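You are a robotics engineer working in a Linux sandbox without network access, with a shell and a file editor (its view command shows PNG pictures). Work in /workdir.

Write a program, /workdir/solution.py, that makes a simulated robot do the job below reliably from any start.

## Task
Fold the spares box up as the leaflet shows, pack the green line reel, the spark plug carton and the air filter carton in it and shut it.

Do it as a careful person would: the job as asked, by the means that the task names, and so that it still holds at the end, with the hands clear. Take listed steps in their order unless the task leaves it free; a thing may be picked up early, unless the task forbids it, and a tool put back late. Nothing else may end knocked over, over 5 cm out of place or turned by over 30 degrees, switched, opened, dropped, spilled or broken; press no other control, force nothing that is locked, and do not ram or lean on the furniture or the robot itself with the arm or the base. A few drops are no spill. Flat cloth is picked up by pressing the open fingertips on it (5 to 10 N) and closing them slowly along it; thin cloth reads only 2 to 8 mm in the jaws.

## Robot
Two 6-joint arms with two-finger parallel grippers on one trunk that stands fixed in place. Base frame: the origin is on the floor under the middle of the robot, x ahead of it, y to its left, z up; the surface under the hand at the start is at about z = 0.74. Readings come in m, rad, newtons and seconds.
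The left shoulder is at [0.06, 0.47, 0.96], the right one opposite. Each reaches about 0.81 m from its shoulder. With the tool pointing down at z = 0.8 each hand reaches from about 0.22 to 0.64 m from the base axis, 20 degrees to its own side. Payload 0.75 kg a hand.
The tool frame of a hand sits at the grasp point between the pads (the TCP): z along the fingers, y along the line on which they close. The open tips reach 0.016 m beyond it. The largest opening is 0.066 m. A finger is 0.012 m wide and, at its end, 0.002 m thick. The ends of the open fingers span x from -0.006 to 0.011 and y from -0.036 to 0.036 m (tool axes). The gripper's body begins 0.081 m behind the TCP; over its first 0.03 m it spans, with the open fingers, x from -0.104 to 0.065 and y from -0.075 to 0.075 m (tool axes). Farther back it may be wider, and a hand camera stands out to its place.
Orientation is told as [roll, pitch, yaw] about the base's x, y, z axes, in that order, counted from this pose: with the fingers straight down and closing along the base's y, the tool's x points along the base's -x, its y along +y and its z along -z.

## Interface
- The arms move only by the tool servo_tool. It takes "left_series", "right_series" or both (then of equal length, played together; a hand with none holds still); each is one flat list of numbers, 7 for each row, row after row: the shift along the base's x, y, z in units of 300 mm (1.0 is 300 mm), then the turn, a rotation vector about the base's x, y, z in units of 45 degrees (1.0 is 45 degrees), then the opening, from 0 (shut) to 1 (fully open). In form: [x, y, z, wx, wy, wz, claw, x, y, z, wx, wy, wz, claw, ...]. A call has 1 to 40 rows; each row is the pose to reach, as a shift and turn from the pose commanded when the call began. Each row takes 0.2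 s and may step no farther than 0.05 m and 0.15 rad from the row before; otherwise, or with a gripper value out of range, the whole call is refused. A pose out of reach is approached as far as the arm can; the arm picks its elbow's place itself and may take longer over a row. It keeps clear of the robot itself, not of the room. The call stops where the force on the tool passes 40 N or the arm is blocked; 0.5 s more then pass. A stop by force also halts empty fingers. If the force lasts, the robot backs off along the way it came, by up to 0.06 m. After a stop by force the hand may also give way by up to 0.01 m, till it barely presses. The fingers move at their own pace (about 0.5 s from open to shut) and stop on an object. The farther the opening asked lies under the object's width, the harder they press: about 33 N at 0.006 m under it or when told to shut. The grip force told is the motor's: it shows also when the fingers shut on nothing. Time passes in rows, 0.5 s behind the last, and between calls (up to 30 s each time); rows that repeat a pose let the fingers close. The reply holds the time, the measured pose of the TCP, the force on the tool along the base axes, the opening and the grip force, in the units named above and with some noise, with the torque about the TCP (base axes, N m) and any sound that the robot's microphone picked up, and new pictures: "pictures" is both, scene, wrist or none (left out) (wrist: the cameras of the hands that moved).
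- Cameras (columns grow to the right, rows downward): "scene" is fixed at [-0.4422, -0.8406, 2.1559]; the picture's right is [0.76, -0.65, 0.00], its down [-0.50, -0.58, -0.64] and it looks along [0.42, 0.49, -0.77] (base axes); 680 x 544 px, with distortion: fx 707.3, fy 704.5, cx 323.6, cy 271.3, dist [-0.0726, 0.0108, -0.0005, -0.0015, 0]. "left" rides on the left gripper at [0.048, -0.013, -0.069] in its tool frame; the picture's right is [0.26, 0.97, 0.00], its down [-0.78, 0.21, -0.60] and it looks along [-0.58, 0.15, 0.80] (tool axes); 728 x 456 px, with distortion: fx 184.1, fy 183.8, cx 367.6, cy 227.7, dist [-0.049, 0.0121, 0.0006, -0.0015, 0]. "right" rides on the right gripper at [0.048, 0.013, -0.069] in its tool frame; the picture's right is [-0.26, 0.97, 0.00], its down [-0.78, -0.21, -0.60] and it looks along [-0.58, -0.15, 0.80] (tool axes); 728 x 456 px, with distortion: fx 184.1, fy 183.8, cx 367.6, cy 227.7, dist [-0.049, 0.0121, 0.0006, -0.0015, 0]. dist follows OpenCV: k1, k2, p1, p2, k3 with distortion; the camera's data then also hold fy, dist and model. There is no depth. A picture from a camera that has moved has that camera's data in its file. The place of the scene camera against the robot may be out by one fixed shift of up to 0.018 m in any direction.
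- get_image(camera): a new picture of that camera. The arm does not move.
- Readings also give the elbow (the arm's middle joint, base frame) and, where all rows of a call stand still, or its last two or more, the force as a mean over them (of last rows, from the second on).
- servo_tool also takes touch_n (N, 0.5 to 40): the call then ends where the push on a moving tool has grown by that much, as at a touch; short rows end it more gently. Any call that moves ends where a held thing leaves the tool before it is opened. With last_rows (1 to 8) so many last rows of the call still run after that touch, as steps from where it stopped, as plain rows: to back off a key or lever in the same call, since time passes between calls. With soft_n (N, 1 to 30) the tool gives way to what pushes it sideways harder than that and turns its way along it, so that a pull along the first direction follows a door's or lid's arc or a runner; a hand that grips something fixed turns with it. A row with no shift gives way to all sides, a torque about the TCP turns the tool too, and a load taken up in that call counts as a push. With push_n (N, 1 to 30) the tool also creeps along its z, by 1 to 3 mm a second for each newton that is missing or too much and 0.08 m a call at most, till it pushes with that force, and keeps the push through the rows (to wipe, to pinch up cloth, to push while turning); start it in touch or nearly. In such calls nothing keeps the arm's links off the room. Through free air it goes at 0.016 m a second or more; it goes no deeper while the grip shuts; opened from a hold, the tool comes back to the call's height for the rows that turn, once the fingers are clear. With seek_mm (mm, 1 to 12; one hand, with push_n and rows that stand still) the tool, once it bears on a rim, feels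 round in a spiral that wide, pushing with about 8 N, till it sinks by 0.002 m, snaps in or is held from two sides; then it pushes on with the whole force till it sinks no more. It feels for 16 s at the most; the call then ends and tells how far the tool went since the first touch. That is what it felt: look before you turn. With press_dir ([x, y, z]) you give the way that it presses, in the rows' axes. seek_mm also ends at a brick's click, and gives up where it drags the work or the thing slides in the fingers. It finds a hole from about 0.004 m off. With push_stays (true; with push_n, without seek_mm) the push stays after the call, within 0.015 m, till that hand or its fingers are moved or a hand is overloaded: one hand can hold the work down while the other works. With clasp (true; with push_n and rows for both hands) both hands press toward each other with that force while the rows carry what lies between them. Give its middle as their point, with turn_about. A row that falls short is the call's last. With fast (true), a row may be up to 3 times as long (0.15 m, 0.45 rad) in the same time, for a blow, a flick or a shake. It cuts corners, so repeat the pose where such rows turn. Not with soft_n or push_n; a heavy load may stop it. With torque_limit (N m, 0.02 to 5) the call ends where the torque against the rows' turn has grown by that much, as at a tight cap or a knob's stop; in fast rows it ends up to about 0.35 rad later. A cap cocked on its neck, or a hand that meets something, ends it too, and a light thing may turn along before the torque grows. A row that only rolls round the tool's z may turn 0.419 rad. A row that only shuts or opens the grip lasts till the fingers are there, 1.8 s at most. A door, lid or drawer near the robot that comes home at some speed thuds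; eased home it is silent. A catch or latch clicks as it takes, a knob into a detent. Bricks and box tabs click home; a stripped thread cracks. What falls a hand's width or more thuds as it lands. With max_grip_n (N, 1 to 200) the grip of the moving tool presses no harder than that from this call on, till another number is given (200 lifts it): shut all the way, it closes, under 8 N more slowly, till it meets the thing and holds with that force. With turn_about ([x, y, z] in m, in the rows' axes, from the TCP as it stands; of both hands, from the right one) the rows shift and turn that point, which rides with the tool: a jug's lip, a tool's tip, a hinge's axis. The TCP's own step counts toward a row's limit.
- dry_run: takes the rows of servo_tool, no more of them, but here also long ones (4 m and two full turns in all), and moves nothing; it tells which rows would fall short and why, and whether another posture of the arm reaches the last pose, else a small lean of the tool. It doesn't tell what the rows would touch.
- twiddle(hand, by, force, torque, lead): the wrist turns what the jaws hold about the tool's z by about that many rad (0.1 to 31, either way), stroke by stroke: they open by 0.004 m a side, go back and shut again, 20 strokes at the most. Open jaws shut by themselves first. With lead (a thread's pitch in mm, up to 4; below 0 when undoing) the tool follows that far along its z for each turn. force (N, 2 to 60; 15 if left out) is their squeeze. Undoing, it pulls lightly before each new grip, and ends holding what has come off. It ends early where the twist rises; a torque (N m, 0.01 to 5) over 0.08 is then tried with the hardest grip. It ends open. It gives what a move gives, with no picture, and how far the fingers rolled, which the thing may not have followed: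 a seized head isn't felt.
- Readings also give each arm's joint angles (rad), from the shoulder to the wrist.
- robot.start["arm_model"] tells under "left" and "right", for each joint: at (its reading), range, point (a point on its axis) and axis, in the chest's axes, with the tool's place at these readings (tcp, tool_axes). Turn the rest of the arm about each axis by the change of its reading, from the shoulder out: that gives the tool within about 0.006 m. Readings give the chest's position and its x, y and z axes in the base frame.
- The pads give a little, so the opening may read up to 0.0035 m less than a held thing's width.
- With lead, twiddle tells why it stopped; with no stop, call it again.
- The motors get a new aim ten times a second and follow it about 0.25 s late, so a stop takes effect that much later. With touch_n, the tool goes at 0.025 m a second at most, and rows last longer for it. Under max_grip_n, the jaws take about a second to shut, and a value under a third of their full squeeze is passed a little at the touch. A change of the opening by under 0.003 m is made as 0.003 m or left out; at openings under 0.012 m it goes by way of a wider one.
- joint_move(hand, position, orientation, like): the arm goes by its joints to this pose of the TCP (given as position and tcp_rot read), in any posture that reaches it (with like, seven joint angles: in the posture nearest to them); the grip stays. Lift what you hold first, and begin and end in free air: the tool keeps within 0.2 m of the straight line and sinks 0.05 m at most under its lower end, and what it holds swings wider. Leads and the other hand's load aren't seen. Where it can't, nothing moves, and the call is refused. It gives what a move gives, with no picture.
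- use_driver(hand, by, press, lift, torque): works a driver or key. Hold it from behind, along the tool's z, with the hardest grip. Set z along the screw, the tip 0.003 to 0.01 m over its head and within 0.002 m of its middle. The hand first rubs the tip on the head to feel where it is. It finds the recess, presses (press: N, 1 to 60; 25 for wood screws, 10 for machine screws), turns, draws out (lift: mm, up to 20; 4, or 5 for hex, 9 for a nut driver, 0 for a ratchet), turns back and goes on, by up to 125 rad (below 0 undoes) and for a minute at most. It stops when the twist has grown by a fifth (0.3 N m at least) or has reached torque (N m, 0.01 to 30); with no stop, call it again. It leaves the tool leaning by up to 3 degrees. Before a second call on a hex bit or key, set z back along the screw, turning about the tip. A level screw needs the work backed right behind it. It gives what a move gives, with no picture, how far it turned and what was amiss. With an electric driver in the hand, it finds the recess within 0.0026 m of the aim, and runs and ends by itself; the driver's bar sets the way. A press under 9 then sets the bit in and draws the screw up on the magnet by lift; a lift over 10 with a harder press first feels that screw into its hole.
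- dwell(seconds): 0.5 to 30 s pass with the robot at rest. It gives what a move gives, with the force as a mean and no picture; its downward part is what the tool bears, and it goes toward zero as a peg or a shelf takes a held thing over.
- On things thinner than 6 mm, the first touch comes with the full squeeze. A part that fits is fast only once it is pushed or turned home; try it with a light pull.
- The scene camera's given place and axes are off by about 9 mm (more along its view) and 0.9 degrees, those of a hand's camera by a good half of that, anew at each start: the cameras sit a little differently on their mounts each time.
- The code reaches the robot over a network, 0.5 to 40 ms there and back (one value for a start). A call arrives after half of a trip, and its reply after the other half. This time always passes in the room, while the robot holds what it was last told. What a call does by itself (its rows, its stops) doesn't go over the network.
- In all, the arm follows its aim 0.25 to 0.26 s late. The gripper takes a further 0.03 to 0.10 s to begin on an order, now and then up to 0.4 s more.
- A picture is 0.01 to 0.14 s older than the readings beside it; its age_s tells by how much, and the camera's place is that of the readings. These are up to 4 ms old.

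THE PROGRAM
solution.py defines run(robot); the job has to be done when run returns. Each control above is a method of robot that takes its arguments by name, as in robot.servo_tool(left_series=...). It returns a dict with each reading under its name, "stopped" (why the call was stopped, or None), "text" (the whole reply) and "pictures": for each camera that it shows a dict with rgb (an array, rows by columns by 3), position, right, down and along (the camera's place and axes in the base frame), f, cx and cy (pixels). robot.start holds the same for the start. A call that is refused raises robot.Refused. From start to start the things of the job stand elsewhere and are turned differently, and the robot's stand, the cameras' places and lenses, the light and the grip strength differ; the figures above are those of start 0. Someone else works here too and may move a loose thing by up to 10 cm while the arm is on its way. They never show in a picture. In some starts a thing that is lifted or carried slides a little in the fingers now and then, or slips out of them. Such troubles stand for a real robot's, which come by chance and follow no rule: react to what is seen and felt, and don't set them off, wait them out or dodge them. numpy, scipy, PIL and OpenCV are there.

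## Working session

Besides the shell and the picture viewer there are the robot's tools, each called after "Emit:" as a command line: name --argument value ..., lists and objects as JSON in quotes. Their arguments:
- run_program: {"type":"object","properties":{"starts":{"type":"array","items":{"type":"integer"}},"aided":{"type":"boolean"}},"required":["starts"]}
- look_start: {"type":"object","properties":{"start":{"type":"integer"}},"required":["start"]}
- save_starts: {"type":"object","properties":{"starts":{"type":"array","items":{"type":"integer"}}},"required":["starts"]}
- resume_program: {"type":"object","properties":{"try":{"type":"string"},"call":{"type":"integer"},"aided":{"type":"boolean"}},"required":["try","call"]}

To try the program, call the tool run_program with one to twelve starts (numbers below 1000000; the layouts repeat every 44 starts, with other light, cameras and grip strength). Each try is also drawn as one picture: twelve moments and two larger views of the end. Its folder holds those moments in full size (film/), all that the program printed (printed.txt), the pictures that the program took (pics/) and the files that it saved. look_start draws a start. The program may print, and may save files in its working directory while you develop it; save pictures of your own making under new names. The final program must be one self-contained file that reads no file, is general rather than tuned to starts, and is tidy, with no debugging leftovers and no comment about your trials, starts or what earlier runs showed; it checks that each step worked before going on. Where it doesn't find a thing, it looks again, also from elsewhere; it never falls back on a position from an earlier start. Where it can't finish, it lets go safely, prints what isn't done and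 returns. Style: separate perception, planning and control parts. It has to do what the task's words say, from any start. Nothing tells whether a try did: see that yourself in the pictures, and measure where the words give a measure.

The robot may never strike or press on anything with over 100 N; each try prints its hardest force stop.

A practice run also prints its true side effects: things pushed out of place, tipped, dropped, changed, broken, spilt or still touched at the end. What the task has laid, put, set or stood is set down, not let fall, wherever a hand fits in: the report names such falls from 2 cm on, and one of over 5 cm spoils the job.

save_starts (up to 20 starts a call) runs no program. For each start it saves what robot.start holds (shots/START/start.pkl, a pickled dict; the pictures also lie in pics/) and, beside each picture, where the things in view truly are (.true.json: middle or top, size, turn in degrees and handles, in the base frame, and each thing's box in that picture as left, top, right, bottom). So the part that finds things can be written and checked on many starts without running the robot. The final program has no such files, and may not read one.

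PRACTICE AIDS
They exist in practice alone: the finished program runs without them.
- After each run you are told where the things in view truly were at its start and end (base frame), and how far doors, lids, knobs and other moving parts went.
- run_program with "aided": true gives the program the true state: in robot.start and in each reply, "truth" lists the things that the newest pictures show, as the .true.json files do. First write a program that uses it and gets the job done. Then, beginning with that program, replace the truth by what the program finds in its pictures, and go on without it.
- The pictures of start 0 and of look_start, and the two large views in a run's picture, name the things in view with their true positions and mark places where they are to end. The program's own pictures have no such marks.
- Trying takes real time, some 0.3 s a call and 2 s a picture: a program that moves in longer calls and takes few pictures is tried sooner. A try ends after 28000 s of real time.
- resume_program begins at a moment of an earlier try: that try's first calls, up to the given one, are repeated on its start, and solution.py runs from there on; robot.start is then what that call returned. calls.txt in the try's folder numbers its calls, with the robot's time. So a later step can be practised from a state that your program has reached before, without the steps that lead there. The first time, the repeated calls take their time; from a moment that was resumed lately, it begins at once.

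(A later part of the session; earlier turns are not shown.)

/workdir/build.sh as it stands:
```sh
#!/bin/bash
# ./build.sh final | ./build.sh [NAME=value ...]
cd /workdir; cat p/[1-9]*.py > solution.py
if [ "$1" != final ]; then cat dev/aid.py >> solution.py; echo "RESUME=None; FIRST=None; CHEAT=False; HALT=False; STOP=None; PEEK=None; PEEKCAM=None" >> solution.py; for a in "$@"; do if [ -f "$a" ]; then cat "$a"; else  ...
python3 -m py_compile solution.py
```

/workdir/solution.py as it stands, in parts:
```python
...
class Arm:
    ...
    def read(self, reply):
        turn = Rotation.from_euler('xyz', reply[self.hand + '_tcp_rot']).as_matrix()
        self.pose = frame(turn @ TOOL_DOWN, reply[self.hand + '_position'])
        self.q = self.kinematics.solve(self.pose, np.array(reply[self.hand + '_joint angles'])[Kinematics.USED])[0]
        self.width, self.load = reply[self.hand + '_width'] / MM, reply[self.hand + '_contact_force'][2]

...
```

Emit:
run_program --starts '[20,36,9,29,17,24]' --aided true

```text
start 20: the program crashed; ended at 0 s after 0 calls; force stops 0; side effects: none; picture: runs/085_start20/film.png
truly, at the start (base frame, m): spares box middle [0.385, -0.232, 0.741], turned 158.0 degrees; green line reel middle [0.299, 0.049, 0.749], turned -89.0 degrees; spares box inside top [0.384, -0.234, 0.743], turned 158.0 degrees; spark plug carton middle [0.364, 0.062, 0.749], turned -61.0 degrees; air filter carton middle [0.442, 0.073, 0.748], turned -85.0 degrees; spares box right side middle [0.288, -0.194, 0.741], turned to 0.0 degrees (shut 90.0, open 0.0); spares box back wall middle [0.35, -0.32, 0.741], turned to -0.0 degrees (shut 90.0, open 0.0); spares box front wall middle [0.42, -0.144, 0.741], turned to -0.0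 degrees (shut 90.0, open 0.0); spares box right back ear middle [0.254, -0.281, 0.741], turned to 0.0 degrees (shut 90.0, open 0.0); spares box right front ear middle [0.324, -0.104, 0.741], turned to -0.0 degrees (shut 90.0, open 0.0); spares box wall top middle [0.429, -0.12, 0.741], turned to -0.0 degrees (shut 90.0, open 0.0); spares box left side middle [0.482, -0.27, 0.741], turned to 0.0 degrees (shut 90.0, open 0.0); spares box inner wall middle [0.439, -0.097, 0.741], turned to 0.0 degrees (shut 90.0, open 0.0); spares box left back ear middle [0.447, -0.357, 0.741], turned to 0.0 degrees (shut 90.0, open 0.0); spares box left front ear middle [0.517, -0.18, 0.741], turned to -0.0 degrees (shut 90.0, open 0.0); spares box lid middle [0.317, -0.402, 0.741], turned to -0.0 degrees (shut 90.0, open 0.0)
truly, at the end (base frame, m): spares box middle [0.385, -0.232, 0.741], turned 158.0 degrees; green line reel middle [0.299, 0.049, 0.749], turned -89.0 degrees; spares box inside top [0.384, -0.234, 0.743], turned 158.0 degrees; spark plug carton middle [0.364, 0.062, 0.749], turned -61.0 degrees; air filter carton middle [0.442, 0.073, 0.748], turned -85.0 degrees; spares box right side middle [0.288, -0.194, 0.741], turned to 0.0 degrees (shut 90.0, open 0.0); spares box back wall middle [0.35, -0.32, 0.741], turned to -0.0 degrees (shut 90.0, open 0.0); spares box front wall middle [0.42, -0.144, 0.741], turned to -0.0 degrees (shut 90.0, open 0.0); spares box right back ear middle [0.254, -0.281, 0.741], turned to 0.0 degrees (shut 90.0, open 0.0); spares box right front ear middle [0.324, -0.104, 0.741], turned to -0.0 degrees (shut 90.0, open 0.0); spares box wall top middle [0.429, -0.12, 0.741], turned to -0.0 degrees (shut 90.0, open 0.0); spares box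 left side middle [0.482, -0.27, 0.741], turned to 0.0 degrees (shut 90.0, open 0.0); spares box inner wall middle [0.439, -0.097, 0.741], turned to 0.0 degrees (shut 90.0, open 0.0); spares box left back ear middle [0.447, -0.357, 0.741], turned to 0.0 degrees (shut 90.0, open 0.0); spares box left front ear middle [0.517, -0.18, 0.741], turned to -0.0 degrees (shut 90.0, open 0.0); spares box lid middle [0.317, -0.402, 0.741], turned to -0.0 degrees (shut 90.0, open 0.0)
truly, parts that move: spares box right side turns from 90 (shut) to 0 (open) degrees: 0 at the start, 0 to 0 on the way, 0 at the end; spares box back wall turns from 90 (shut) to 0 (open) degrees: -0 at the start, -0 to -0 on the way, -0 at the end; spares box front wall turns from 90 (shut) to 0 (open) degrees: -0 at the start, -0 to -0 on the way, -0 at the end; spares box right back ear turns from 90 (shut) to 0 (open) degrees: 0 at the start, 0 to 0 on the way, 0 at the end; spares box right front ear turns from 90 (shut) to 0 (open) degrees: -0 at the start, -0 to -0 on the way, -0 at the end; spares box wall top turns from 90 (shut) to 0 (open) degrees: -0 at the start, -0 to -0 on the way, -0 at the end; spares box left side turns from 90 (shut) to 0 (open) degrees: 0 at the start, 0 to 0 on the way, 0 at the end; spares box inner wall turns from 90 (shut) to 0 (open) degrees: 0 at the start, 0 to 0 on the way, 0 at the end
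0 finding the bo@0 0s  
0 END t=0 pics=0
Traceback (most recent call last):
  File "solution.py", line 2093, in run
    try: job.carry_out(tasks)
         ~~~~~~~~~~~~~^^^^^^^
  File "solution.py", line 1609, in carry_out
    action(tries)
    ~~~~~~^^^^^^^
  File "solution.py", line 2082, in wrapped
    try: action(tries+(S is not None and name==first[0])*first[1])
                                                         ^^^^^
NameError: cannot access free variable 'first' where it is not associated with a value in enclosing scope. Did you mean: 'list'?

start 36: the program crashed; ended at 0 s after 0 calls; force stops 0; side effects: none; picture: runs/085_start36/film.png
truly, at the start (base frame, m): spares box middle [0.448, -0.127, 0.741], turned 159.0 degrees; green line reel middle [0.318, 0.106, 0.749], turned -108.0 degrees; spares box inside top [0.447, -0.128, 0.743], turned 159.0 degrees; spark plug carton middle [0.452, 0.118, 0.749], turned -93.0 degrees; air filter carton middle [0.513, 0.087, 0.748], turned -68.0 degrees; spares box right back ear middle [0.317, -0.177, 0.741], turned to 0.0 degrees (shut 90.0, open 0.0); spares box right side middle [0.35, -0.089, 0.741], turned to 0.0 degrees (shut 90.0, open 0.0); spares box back wall middle [0.414, -0.215, 0.741], turned to -0.0 degrees (shut 90.0, open 0.0); spares box right lid wing middle [0.293, -0.266, 0.741], turned to 0.0 degrees (shut 90.0, open 0.0); spares box right front ear middle [0.385, 0.001, 0.741], turned to -0.0 degrees (shut 90.0, open 0.0); spares box lid middle [0.382, -0.298, 0.741], turned to -0.0 degrees (shut 90.0, open 0.0); spares box front wall middle [0.482, -0.039, 0.741], turned to -0.0 degrees (shut 90.0, open 0.0); spares box wall top middle [0.491, -0.015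, 0.741], turned to -0.0 degrees (shut 90.0, open 0.0); spares box left back ear middle [0.511, -0.251, 0.741], turned to 0.0 degrees (shut 90.0, open 0.0); spares box left side middle [0.545, -0.164, 0.741], turned to 0.0 degrees (shut 90.0, open 0.0); spares box inner wall middle [0.5, 0.009, 0.741], turned to 0.0 degrees (shut 90.0, open 0.0)
truly, at the end (base frame, m): spares box middle [0.448, -0.127, 0.741], turned 159.0 degrees; green line reel middle [0.318, 0.106, 0.749], turned -108.0 degrees; spares box inside top [0.447, -0.128, 0.743], turned 159.0 degrees; spark plug carton middle [0.452, 0.118, 0.749], turned -93.0 degrees; air filter carton middle [0.513, 0.087, 0.748], turned -68.0 degrees; spares box right back ear middle [0.317, -0.177, 0.741], turned to 0.0 degrees (shut 90.0, open 0.0); spares box right side middle [0.35, -0.089, 0.741], turned to 0.0 degrees (shut 90.0, open 0.0); spares box back wall middle [0.414, -0.215, 0.741], turned to -0.0 degrees (shut 90.0, open 0.0); spares box right lid wing middle [0.293, -0.266, 0.741], turned to 0.0 degrees (shut 90.0, open 0.0); spares box right front ear middle [0.385, 0.001, 0.741], turned to -0.0 degrees (shut 90.0, open 0.0); spares box lid middle [0.382, -0.298, 0.741], turned to -0.0 degrees (shut 90.0, open 0.0); spares box front wall middle [0.482, -0.039, 0.741], turned to -0.0 degrees (shut 90.0, open 0.0); spares box wall top middle [0.491, -0.015, 0.741], turned to -0.0 degrees (shut 90.0, open 0.0); spares box left back ear middle [0.511, -0.251, 0.741], turned to 0.0 degrees (shut 90.0, open 0.0); spares box left side middle [0.545, -0.164, 0.741], turned to 0.0 degrees (shut 90.0, open 0.0); spares box inner wall middle [0.5, 0.009, 0.741], turned to 0.0 degrees (shut 90.0, open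 0.0)
truly, parts that move: spares box right back ear turns from 90 (shut) to 0 (open) degrees: 0 at the start, 0 to 0 on the way, 0 at the end; spares box right side turns from 90 (shut) to 0 (open) degrees: 0 at the start, 0 to 0 on the way, 0 at the end; spares box back wall turns from 90 (shut) to 0 (open) degrees: -0 at the start, -0 to -0 on the way, -0 at the end; spares box right lid wing turns from 90 (shut) to 0 (open) degrees: 0 at the start, 0 to 0 on the way, 0 at the end; spares box right front ear turns from 90 (shut) to 0 (open) degrees: -0 at the start, -0 to -0 on the way, -0 at the end; spares box lid turns from 90 (shut) to 0 (open) degrees: -0 at the start, -0 to -0 on the way, -0 at the end; spares box front wall turns from 90 (shut) to 0 (open) degrees: -0 at the start, -0 to -0 on the way, -0 at the end; spares box wall top turns from 90 (shut) to 0 (open) degrees: -0 at the start, -0 to -0 on the way, -0 at the end
0 finding the bo@0 0s  
0 END t=0 pics=0
Traceback (most recent call last):
  File "solution.py", line 2093, in run
    try: job.carry_out(tasks)
         ~~~~~~~~~~~~~^^^^^^^
  File "solution.py", line 1609, in carry_out
    action(tries)
    ~~~~~~^^^^^^^
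  File "solution.py", line 2082, in wrapped
    try: action(tries+(S is not None and name==first[0])*first[1])
                                                         ^^^^^
NameError: cannot access free variable 'first' where it is not associated with a value in enclosing scope. Did you mean: 'list'?

start 9: the program crashed; ended at 0 s after 0 calls; force stops 0; side effects: none; picture: runs/085_start9/film.png
truly, at the start (base frame, m): spares box middle [0.371, -0.195, 0.741], turned -176.0 degrees; green line reel middle [0.293, 0.111, 0.749], turned -118.0 degrees; spares box inside top [0.371, -0.197, 0.743], turned -176.0 degrees; spark plug carton middle [0.37, 0.153, 0.749], turned -113.0 degrees; air filter carton middle [0.46, 0.116, 0.748], turned -76.0 degrees; spares box back wall middle [0.377, -0.289, 0.741], turned to -0.0 degrees (shut 90.0, open 0.0); spares box right side middle [0.267, -0.202, 0.741], turned to 0.0 degrees (shut 90.0, open 0.0); spares box right back ear middle [0.273, -0.296, 0.741], turned to 0.0 degrees (shut 90.0, open 0.0); spares box front wall middle [0.364, -0.101, 0.741], turned to -0.0 degrees (shut 90.0, open 0.0); spares box left side middle [0.475, -0.188, 0.741], turned to 0.0 degrees (shut 90.0, open 0.0); spares box left back ear middle [0.481, -0.282, 0.741], turned to 0.0 degrees (shut 90.0, open 0.0); spares box lid middle [0.383, -0.378, 0.741], turned to -0.0 degrees (shut 90.0, open 0.0); spares box right front ear middle [0.26, -0.106, 0.741], turned to -0.0 degrees (shut 90.0, open 0.0); spares box wall top middle [0.363, -0.075, 0.741], turned to -0.0 degrees (shut 90.0, open 0.0); spares box right lid wing middle [0.289, -0.387, 0.741], turned to 0.0 degrees (shut 90.0, open 0.0); spares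 box inner wall middle [0.361, -0.05, 0.741], turned to 0.0 degrees (shut 90.0, open 0.0)
truly, at the end (base frame, m): spares box middle [0.371, -0.195, 0.741], turned -176.0 degrees; green line reel middle [0.293, 0.111, 0.749], turned -118.0 degrees; spares box inside top [0.371, -0.197, 0.743], turned -176.0 degrees; spark plug carton middle [0.37, 0.153, 0.749], turned -113.0 degrees; air filter carton middle [0.46, 0.116, 0.748], turned -76.0 degrees; spares box back wall middle [0.377, -0.289, 0.741], turned to -0.0 degrees (shut 90.0, open 0.0); spares box right side middle [0.267, -0.202, 0.741], turned to 0.0 degrees (shut 90.0, open 0.0); spares box right back ear middle [0.273, -0.296, 0.741], turned to 0.0 degrees (shut 90.0, open 0.0); spares box front wall middle [0.364, -0.101, 0.741], turned to -0.0 degrees (shut 90.0, open 0.0); spares box left side middle [0.475, -0.188, 0.741], turned to 0.0 degrees (shut 90.0, open 0.0); spares box left back ear middle [0.481, -0.282, 0.741], turned to 0.0 degrees (shut 90.0, open 0.0); spares box lid middle [0.383, -0.378, 0.741], turned to -0.0 degrees (shut 90.0, open 0.0); spares box right front ear middle [0.26, -0.106, 0.741], turned to -0.0 degrees (shut 90.0, open 0.0); spares box wall top middle [0.363, -0.075, 0.741], turned to -0.0 degrees (shut 90.0, open 0.0); spares box right lid wing middle [0.289, -0.387, 0.741], turned to 0.0 degrees (shut 90.0, open 0.0); spares box inner wall middle [0.361, -0.05, 0.741], turned to 0.0 degrees (shut 90.0, open 0.0)
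truly, parts that move: spares box back wall turns from 90 (shut) to 0 (open) degrees: -0 at the start, -0 to -0 on the way, -0 at the end; spares box right side turns from 90 (shut) to 0 (open) degrees: 0 at the start, 0 to 0 on the way, 0 at the end; spares box right back ear turns from 90 (shut) to 0 (open) degrees: 0 at the start, 0 to 0 on the way, 0 at the end; spares box front wall turns from 90 (shut) to 0 (open) degrees: -0 at the start, -0 to -0 on the way, -0 at the end; spares box left side turns from 90 (shut) to 0 (open) degrees: 0 at the start, 0 to 0 on the way, 0 at the end; spares box left back ear turns from 90 (shut) to 0 (open) degrees: 0 at the start, 0 to 0 on the way, 0 at the end; spares box lid turns from 90 (shut) to 0 (open) degrees: -0 at the start, -0 to -0 on the way, -0 at the end; spares box right front ear turns from 90 (shut) to 0 (open) degrees: -0 at the start, -0 to -0 on the way, -0 at the end
0 finding the bo@0 0s  
0 END t=0 pics=0
Traceback (most recent call last):
  File "solution.py", line 2093, in run
    try: job.carry_out(tasks)
         ~~~~~~~~~~~~~^^^^^^^
  File "solution.py", line 1609, in carry_out
    action(tries)
    ~~~~~~^^^^^^^
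  File "solution.py", line 2082, in wrapped
    try: action(tries+(S is not None and name==first[0])*first[1])
                                                         ^^^^^
NameError: cannot access free variable 'first' where it is not associated with a value in enclosing scope. Did you mean: 'list'?

start 29: the program crashed; ended at 0 s after 0 calls; force stops 0; side effects: none; picture: runs/085_start29/film.png
truly, at the start (base frame, m): spares box middle [0.319, -0.151, 0.741], turned -169.0 degrees; green line reel middle [0.258, 0.119, 0.749], turned -66.0 degrees; spares box inside top [0.319, -0.153, 0.743], turned -169.0 degrees; spark plug carton middle [0.326, 0.112, 0.749], turned -72.0 degrees; air filter carton middle [0.437, 0.083, 0.748], turned -116.0 degrees; spares box back wall middle [0.337, -0.243, 0.741], turned to -0.0 degrees (shut 90.0, open 0.0); spares box left back ear middle [0.439, -0.222, 0.741], turned to 0.0 degrees (shut 90.0, open 0.0); spares box inner wall middle [0.29, -0.008, 0.741], turned to 0.0 degrees (shut 90.0, open 0.0); spares box left side middle [0.421, -0.131, 0.741], turned to 0.0 degrees (shut 90.0, open 0.0); spares box lid middle [0.355, -0.331, 0.741], turned to -0.0 degrees (shut 90.0, open 0.0); spares box wall top middle [0.295, -0.033, 0.741], turned to -0.0 degrees (shut 90.0, open 0.0); spares box leaflet middle [0.615, -0.228, 0.873], turned -104.0 degrees; spares box right back ear middle [0.235, -0.263, 0.741], turned to 0.0 degrees (shut 90.0, open 0.0); spares box left lid wing middle [0.447, -0.315, 0.741], turned to 0.0 degrees (shut 90.0, open 0.0); spares box front wall middle [0.3, -0.059, 0.741], turned to -0.0 degrees (shut 90.0, open 0.0); spares box right side middle [0.216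, -0.171, 0.741], turned to 0.0 degrees (shut 90.0, open 0.0)
truly, at the end (base frame, m): spares box middle [0.319, -0.151, 0.741], turned -169.0 degrees; green line reel middle [0.258, 0.119, 0.749], turned -66.0 degrees; spares box inside top [0.319, -0.153, 0.743], turned -169.0 degrees; spark plug carton middle [0.326, 0.112, 0.749], turned -72.0 degrees; air filter carton middle [0.437, 0.083, 0.748], turned -116.0 degrees; spares box back wall middle [0.337, -0.243, 0.741], turned to -0.0 degrees (shut 90.0, open 0.0); spares box left back ear middle [0.439, -0.222, 0.741], turned to 0.0 degrees (shut 90.0, open 0.0); spares box inner wall middle [0.29, -0.008, 0.741], turned to 0.0 degrees (shut 90.0, open 0.0); spares box left side middle [0.421, -0.131, 0.741], turned to 0.0 degrees (shut 90.0, open 0.0); spares box lid middle [0.355, -0.331, 0.741], turned to -0.0 degrees (shut 90.0, open 0.0); spares box wall top middle [0.295, -0.033, 0.741], turned to -0.0 degrees (shut 90.0, open 0.0); spares box leaflet middle [0.615, -0.228, 0.873], turned -104.0 degrees; spares box right back ear middle [0.235, -0.263, 0.741], turned to 0.0 degrees (shut 90.0, open 0.0); spares box left lid wing middle [0.447, -0.315, 0.741], turned to 0.0 degrees (shut 90.0, open 0.0); spares box front wall middle [0.3, -0.059, 0.741], turned to -0.0 degrees (shut 90.0, open 0.0); spares box right side middle [0.216, -0.171, 0.741], turned to 0.0 degrees (shut 90.0, open 0.0)
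truly, parts that move: spares box back wall turns from 90 (shut) to 0 (open) degrees: -0 at the start, -0 to -0 on the way, -0 at the end; spares box left back ear turns from 90 (shut) to 0 (open) degrees: 0 at the start, 0 to 0 on the way, 0 at the end; spares box inner wall turns from 90 (shut) to 0 (open) degrees: 0 at the start, 0 to 0 on the way, 0 at the end; spares box left side turns from 90 (shut) to 0 (open) degrees: 0 at the start, 0 to 0 on the way, 0 at the end; spares box lid turns from 90 (shut) to 0 (open) degrees: -0 at the start, -0 to -0 on the way, -0 at the end; spares box wall top turns from 90 (shut) to 0 (open) degrees: -0 at the start, -0 to -0 on the way, -0 at the end; spares box right back ear turns from 90 (shut) to 0 (open) degrees: 0 at the start, 0 to 0 on the way, 0 at the end; spares box left lid wing turns from 90 (shut) to 0 (open) degrees: 0 at the start, 0 to 0 on the way, 0 at the end
0 finding the bo@0 0s  
0 END t=0 pics=0
Traceback (most recent call last):
  File "solution.py", line 2093, in run
    try: job.carry_out(tasks)
         ~~~~~~~~~~~~~^^^^^^^
  File "solution.py", line 1609, in carry_out
    action(tries)
    ~~~~~~^^^^^^^
  File "solution.py", line 2082, in wrapped
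    try: action(tries+(S is not None and name==first[0])*first[1])
                                                         ^^^^^
NameError: cannot access free variable 'first' where it is not associated with a value in enclosing scope. Did you mean: 'list'?

start 17: the program crashed; ended at 0 s after 0 calls; force stops 0; side effects: none; picture: runs/085_start17/film.png
truly, at the start (base frame, m): spares box middle [0.487, -0.263, 0.741], turned -176.0 degrees; green line reel middle [0.363, 0.049, 0.749], turned -74.0 degrees; spares box inside top [0.487, -0.265, 0.743], turned -176.0 degrees; spark plug carton middle [0.458, 0.109, 0.749], turned -65.0 degrees; air filter carton middle [0.592, 0.073, 0.748], turned -102.0 degrees; spares box right back ear middle [0.389, -0.363, 0.741], turned to 0.0 degrees (shut 90.0, open 0.0); spares box right side middle [0.383, -0.27, 0.741], turned to 0.0 degrees (shut 90.0, open 0.0); spares box back wall middle [0.493, -0.358, 0.741], turned to -0.0 degrees (shut 90.0, open 0.0); spares box right lid wing middle [0.404, -0.455, 0.741], turned to 0.0 degrees (shut 90.0, open 0.0); spares box lid middle [0.498, -0.446, 0.741], turned to -0.0 degrees (shut 90.0, open 0.0); spares box right front ear middle [0.377, -0.173, 0.741], turned to -0.0 degrees (shut 90.0, open 0.0); spares box front wall middle [0.481, -0.169, 0.741], turned to -0.0 degrees (shut 90.0, open 0.0); spares box left back ear middle [0.596, -0.351, 0.741], turned to 0.0 degrees (shut 90.0, open 0.0); spares box left side middle [0.591, -0.257, 0.741], turned to 0.0 degrees (shut 90.0, open 0.0); spares box wall top middle [0.479, -0.144, 0.741], turned to -0.0 degrees (shut 90.0, open 0.0); spares box left lid wing middle [0.592, -0.443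, 0.741], turned to 0.0 degrees (shut 90.0, open 0.0)
truly, at the end (base frame, m): spares box middle [0.487, -0.263, 0.741], turned -176.0 degrees; green line reel middle [0.363, 0.049, 0.749], turned -74.0 degrees; spares box inside top [0.487, -0.265, 0.743], turned -176.0 degrees; spark plug carton middle [0.458, 0.109, 0.749], turned -65.0 degrees; air filter carton middle [0.592, 0.073, 0.748], turned -102.0 degrees; spares box right back ear middle [0.389, -0.363, 0.741], turned to 0.0 degrees (shut 90.0, open 0.0); spares box right side middle [0.383, -0.27, 0.741], turned to 0.0 degrees (shut 90.0, open 0.0); spares box back wall middle [0.493, -0.358, 0.741], turned to -0.0 degrees (shut 90.0, open 0.0); spares box right lid wing middle [0.404, -0.455, 0.741], turned to 0.0 degrees (shut 90.0, open 0.0); spares box lid middle [0.498, -0.446, 0.741], turned to -0.0 degrees (shut 90.0, open 0.0); spares box right front ear middle [0.377, -0.173, 0.741], turned to -0.0 degrees (shut 90.0, open 0.0); spares box front wall middle [0.481, -0.169, 0.741], turned to -0.0 degrees (shut 90.0, open 0.0); spares box left back ear middle [0.596, -0.351, 0.741], turned to 0.0 degrees (shut 90.0, open 0.0); spares box left side middle [0.591, -0.257, 0.741], turned to 0.0 degrees (shut 90.0, open 0.0); spares box wall top middle [0.479, -0.144, 0.741], turned to -0.0 degrees (shut 90.0, open 0.0); spares box left lid wing middle [0.592, -0.443, 0.741], turned to 0.0 degrees (shut 90.0, open 0.0)
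truly, parts that move: spares box right back ear turns from 90 (shut) to 0 (open) degrees: 0 at the start, 0 to 0 on the way, 0 at the end; spares box right side turns from 90 (shut) to 0 (open) degrees: 0 at the start, 0 to 0 on the way, 0 at the end; spares box back wall turns from 90 (shut) to 0 (open) degrees: -0 at the start, -0 to -0 on the way, -0 at the end; spares box right lid wing turns from 90 (shut) to 0 (open) degrees: 0 at the start, 0 to 0 on the way, 0 at the end; spares box lid turns from 90 (shut) to 0 (open) degrees: -0 at the start, -0 to -0 on the way, -0 at the end; spares box right front ear turns from 90 (shut) to 0 (open) degrees: -0 at the start, -0 to -0 on the way, -0 at the end; spares box front wall turns from 90 (shut) to 0 (open) degrees: -0 at the start, -0 to -0 on the way, -0 at the end; spares box left back ear turns from 90 (shut) to 0 (open) degrees: 0 at the start, 0 to 0 on the way, 0 at the end
0 finding the bo@0 0s  
0 END t=0 pics=0
Traceback (most recent call last):
  File "solution.py", line 2093, in run
    try: job.carry_out(tasks)
         ~~~~~~~~~~~~~^^^^^^^
  File "solution.py", line 1609, in carry_out
    action(tries)
    ~~~~~~^^^^^^^
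  File "solution.py", line 2082, in wrapped
    try: action(tries+(S is not None and name==first[0])*first[1])
                                                         ^^^^^
NameError: cannot access free variable 'first' where it is not associated with a value in enclosing scope. Did you mean: 'list'?

start 24: the program crashed; ended at 0 s after 0 calls; force stops 0; side effects: none; picture: runs/085_start24/film.png
truly, at the start (base frame, m): spares box middle [0.427, -0.124, 0.741], turned 152.0 degrees; green line reel middle [0.37, 0.126, 0.749], turned -94.0 degrees; spares box inside top [0.426, -0.126, 0.743], turned 152.0 degrees; spark plug carton middle [0.456, 0.136, 0.749], turned -71.0 degrees; air filter carton middle [0.527, 0.102, 0.748], turned -102.0 degrees; spares box right back ear middle [0.291, -0.159, 0.741], turned to 0.0 degrees (shut 90.0, open 0.0); spares box right side middle [0.335, -0.076, 0.741], turned to 0.0 degrees (shut 90.0, open 0.0); spares box back wall middle [0.383, -0.208, 0.741], turned to -0.0 degrees (shut 90.0, open 0.0); spares box right lid wing middle [0.257, -0.245, 0.741], turned to 0.0 degrees (shut 90.0, open 0.0); spares box lid middle [0.341, -0.287, 0.741], turned to -0.0 degrees (shut 90.0, open 0.0); spares box right front ear middle [0.38, 0.01, 0.741], turned to -0.0 degrees (shut 90.0, open 0.0); spares box front wall middle [0.471, -0.041, 0.741], turned to -0.0 degrees (shut 90.0, open 0.0); spares box left back ear middle [0.475, -0.256, 0.741], turned to 0.0 degrees (shut 90.0, open 0.0); spares box left side middle [0.519, -0.173, 0.741], turned to 0.0 degrees (shut 90.0, open 0.0); spares box wall top middle [0.483, -0.018, 0.741], turned to -0.0 degrees (shut 90.0, open 0.0); spares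 box left lid wing middle [0.423, -0.333, 0.741], turned to 0.0 degrees (shut 90.0, open 0.0)
truly, at the end (base frame, m): spares box middle [0.427, -0.124, 0.741], turned 152.0 degrees; green line reel middle [0.37, 0.126, 0.749], turned -94.0 degrees; spares box inside top [0.426, -0.126, 0.743], turned 152.0 degrees; spark plug carton middle [0.456, 0.136, 0.749], turned -71.0 degrees; air filter carton middle [0.527, 0.102, 0.748], turned -102.0 degrees; spares box right back ear middle [0.291, -0.159, 0.741], turned to 0.0 degrees (shut 90.0, open 0.0); spares box right side middle [0.335, -0.076, 0.741], turned to 0.0 degrees (shut 90.0, open 0.0); spares box back wall middle [0.383, -0.208, 0.741], turned to -0.0 degrees (shut 90.0, open 0.0); spares box right lid wing middle [0.257, -0.245, 0.741], turned to 0.0 degrees (shut 90.0, open 0.0); spares box lid middle [0.341, -0.287, 0.741], turned to -0.0 degrees (shut 90.0, open 0.0); spares box right front ear middle [0.38, 0.01, 0.741], turned to -0.0 degrees (shut 90.0, open 0.0); spares box front wall middle [0.471, -0.041, 0.741], turned to -0.0 degrees (shut 90.0, open 0.0); spares box left back ear middle [0.475, -0.256, 0.741], turned to 0.0 degrees (shut 90.0, open 0.0); spares box left side middle [0.519, -0.173, 0.741], turned to 0.0 degrees (shut 90.0, open 0.0); spares box wall top middle [0.483, -0.018, 0.741], turned to -0.0 degrees (shut 90.0, open 0.0); spares box left lid wing middle [0.423, -0.333, 0.741], turned to 0.0 degrees (shut 90.0, open 0.0)
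truly, parts that move: spares box right back ear turns from 90 (shut) to 0 (open) degrees: 0 at the start, 0 to 0 on the way, 0 at the end; spares box right side turns from 90 (shut) to 0 (open) degrees: 0 at the start, 0 to 0 on the way, 0 at the end; spares box back wall turns from 90 (shut) to 0 (open) degrees: -0 at the start, -0 to -0 on the way, -0 at the end; spares box right lid wing turns from 90 (shut) to 0 (open) degrees: 0 at the start, 0 to 0 on the way, 0 at the end; spares box lid turns from 90 (shut) to 0 (open) degrees: -0 at the start, -0 to -0 on the way, -0 at the end; spares box right front ear turns from 90 (shut) to 0 (open) degrees: -0 at the start, -0 to -0 on the way, -0 at the end; spares box front wall turns from 90 (shut) to 0 (open) degrees: -0 at the start, -0 to -0 on the way, -0 at the end; spares box left back ear turns from 90 (shut) to 0 (open) degrees: 0 at the start, 0 to 0 on the way, 0 at the end
0 finding the bo@0 0s  
0 END t=0 pics=0
Traceback (most recent call last):
  File "solution.py", line 2093, in run
    try: job.carry_out(tasks)
         ~~~~~~~~~~~~~^^^^^^^
  File "solution.py", line 1609, in carry_out
    action(tries)
    ~~~~~~^^^^^^^
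  File "solution.py", line 2082, in wrapped
    try: action(tries+(S is not None and name==first[0])*first[1])
                                                         ^^^^^
NameError: cannot access free variable 'first' where it is not associated with a value in enclosing scope. Did you mean: 'list'?
```

```bash
cd /workdir && python3 - <<'E'
s=open('dev/aid.py').read()
s=s.replace("try: action(tries+(S is not None and name==first[0])*first[1])","try: action(tries+(first[1] if S and name==first[0] else 0))")
open('dev/aid.py','w').write(s)
E
./build.sh && cat > dev/smoke.py <<'E'
# runs solution.py against a do-nothing robot for a few calls to catch crashes of the dev layer
import pickle,runpy,os,sys,numpy as np
os.makedirs('/tmp/smoke',exist_ok=True); st=pickle.load(open('/workdir/shots/8/start.pkl','rb')); os.chdir('/tmp/smoke')
class R:
    class Refused(Exception): pass
    start=st; n=0
    def __getattr__(s,m):
        def f(**a):
            R.n+=1
            if R.n>8: raise SystemExit
            return {**st,'stopped':None,'text':''}
        return f
try: runpy.run_path('/workdir/solution.py')['run'](R())
except SystemExit: pass
print('smoke ok',R.n)
E
python3 dev/smoke.py
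```

```text
8 finding the bo@0 0s  
8 END t=0 pics=2
smoke ok 9
```

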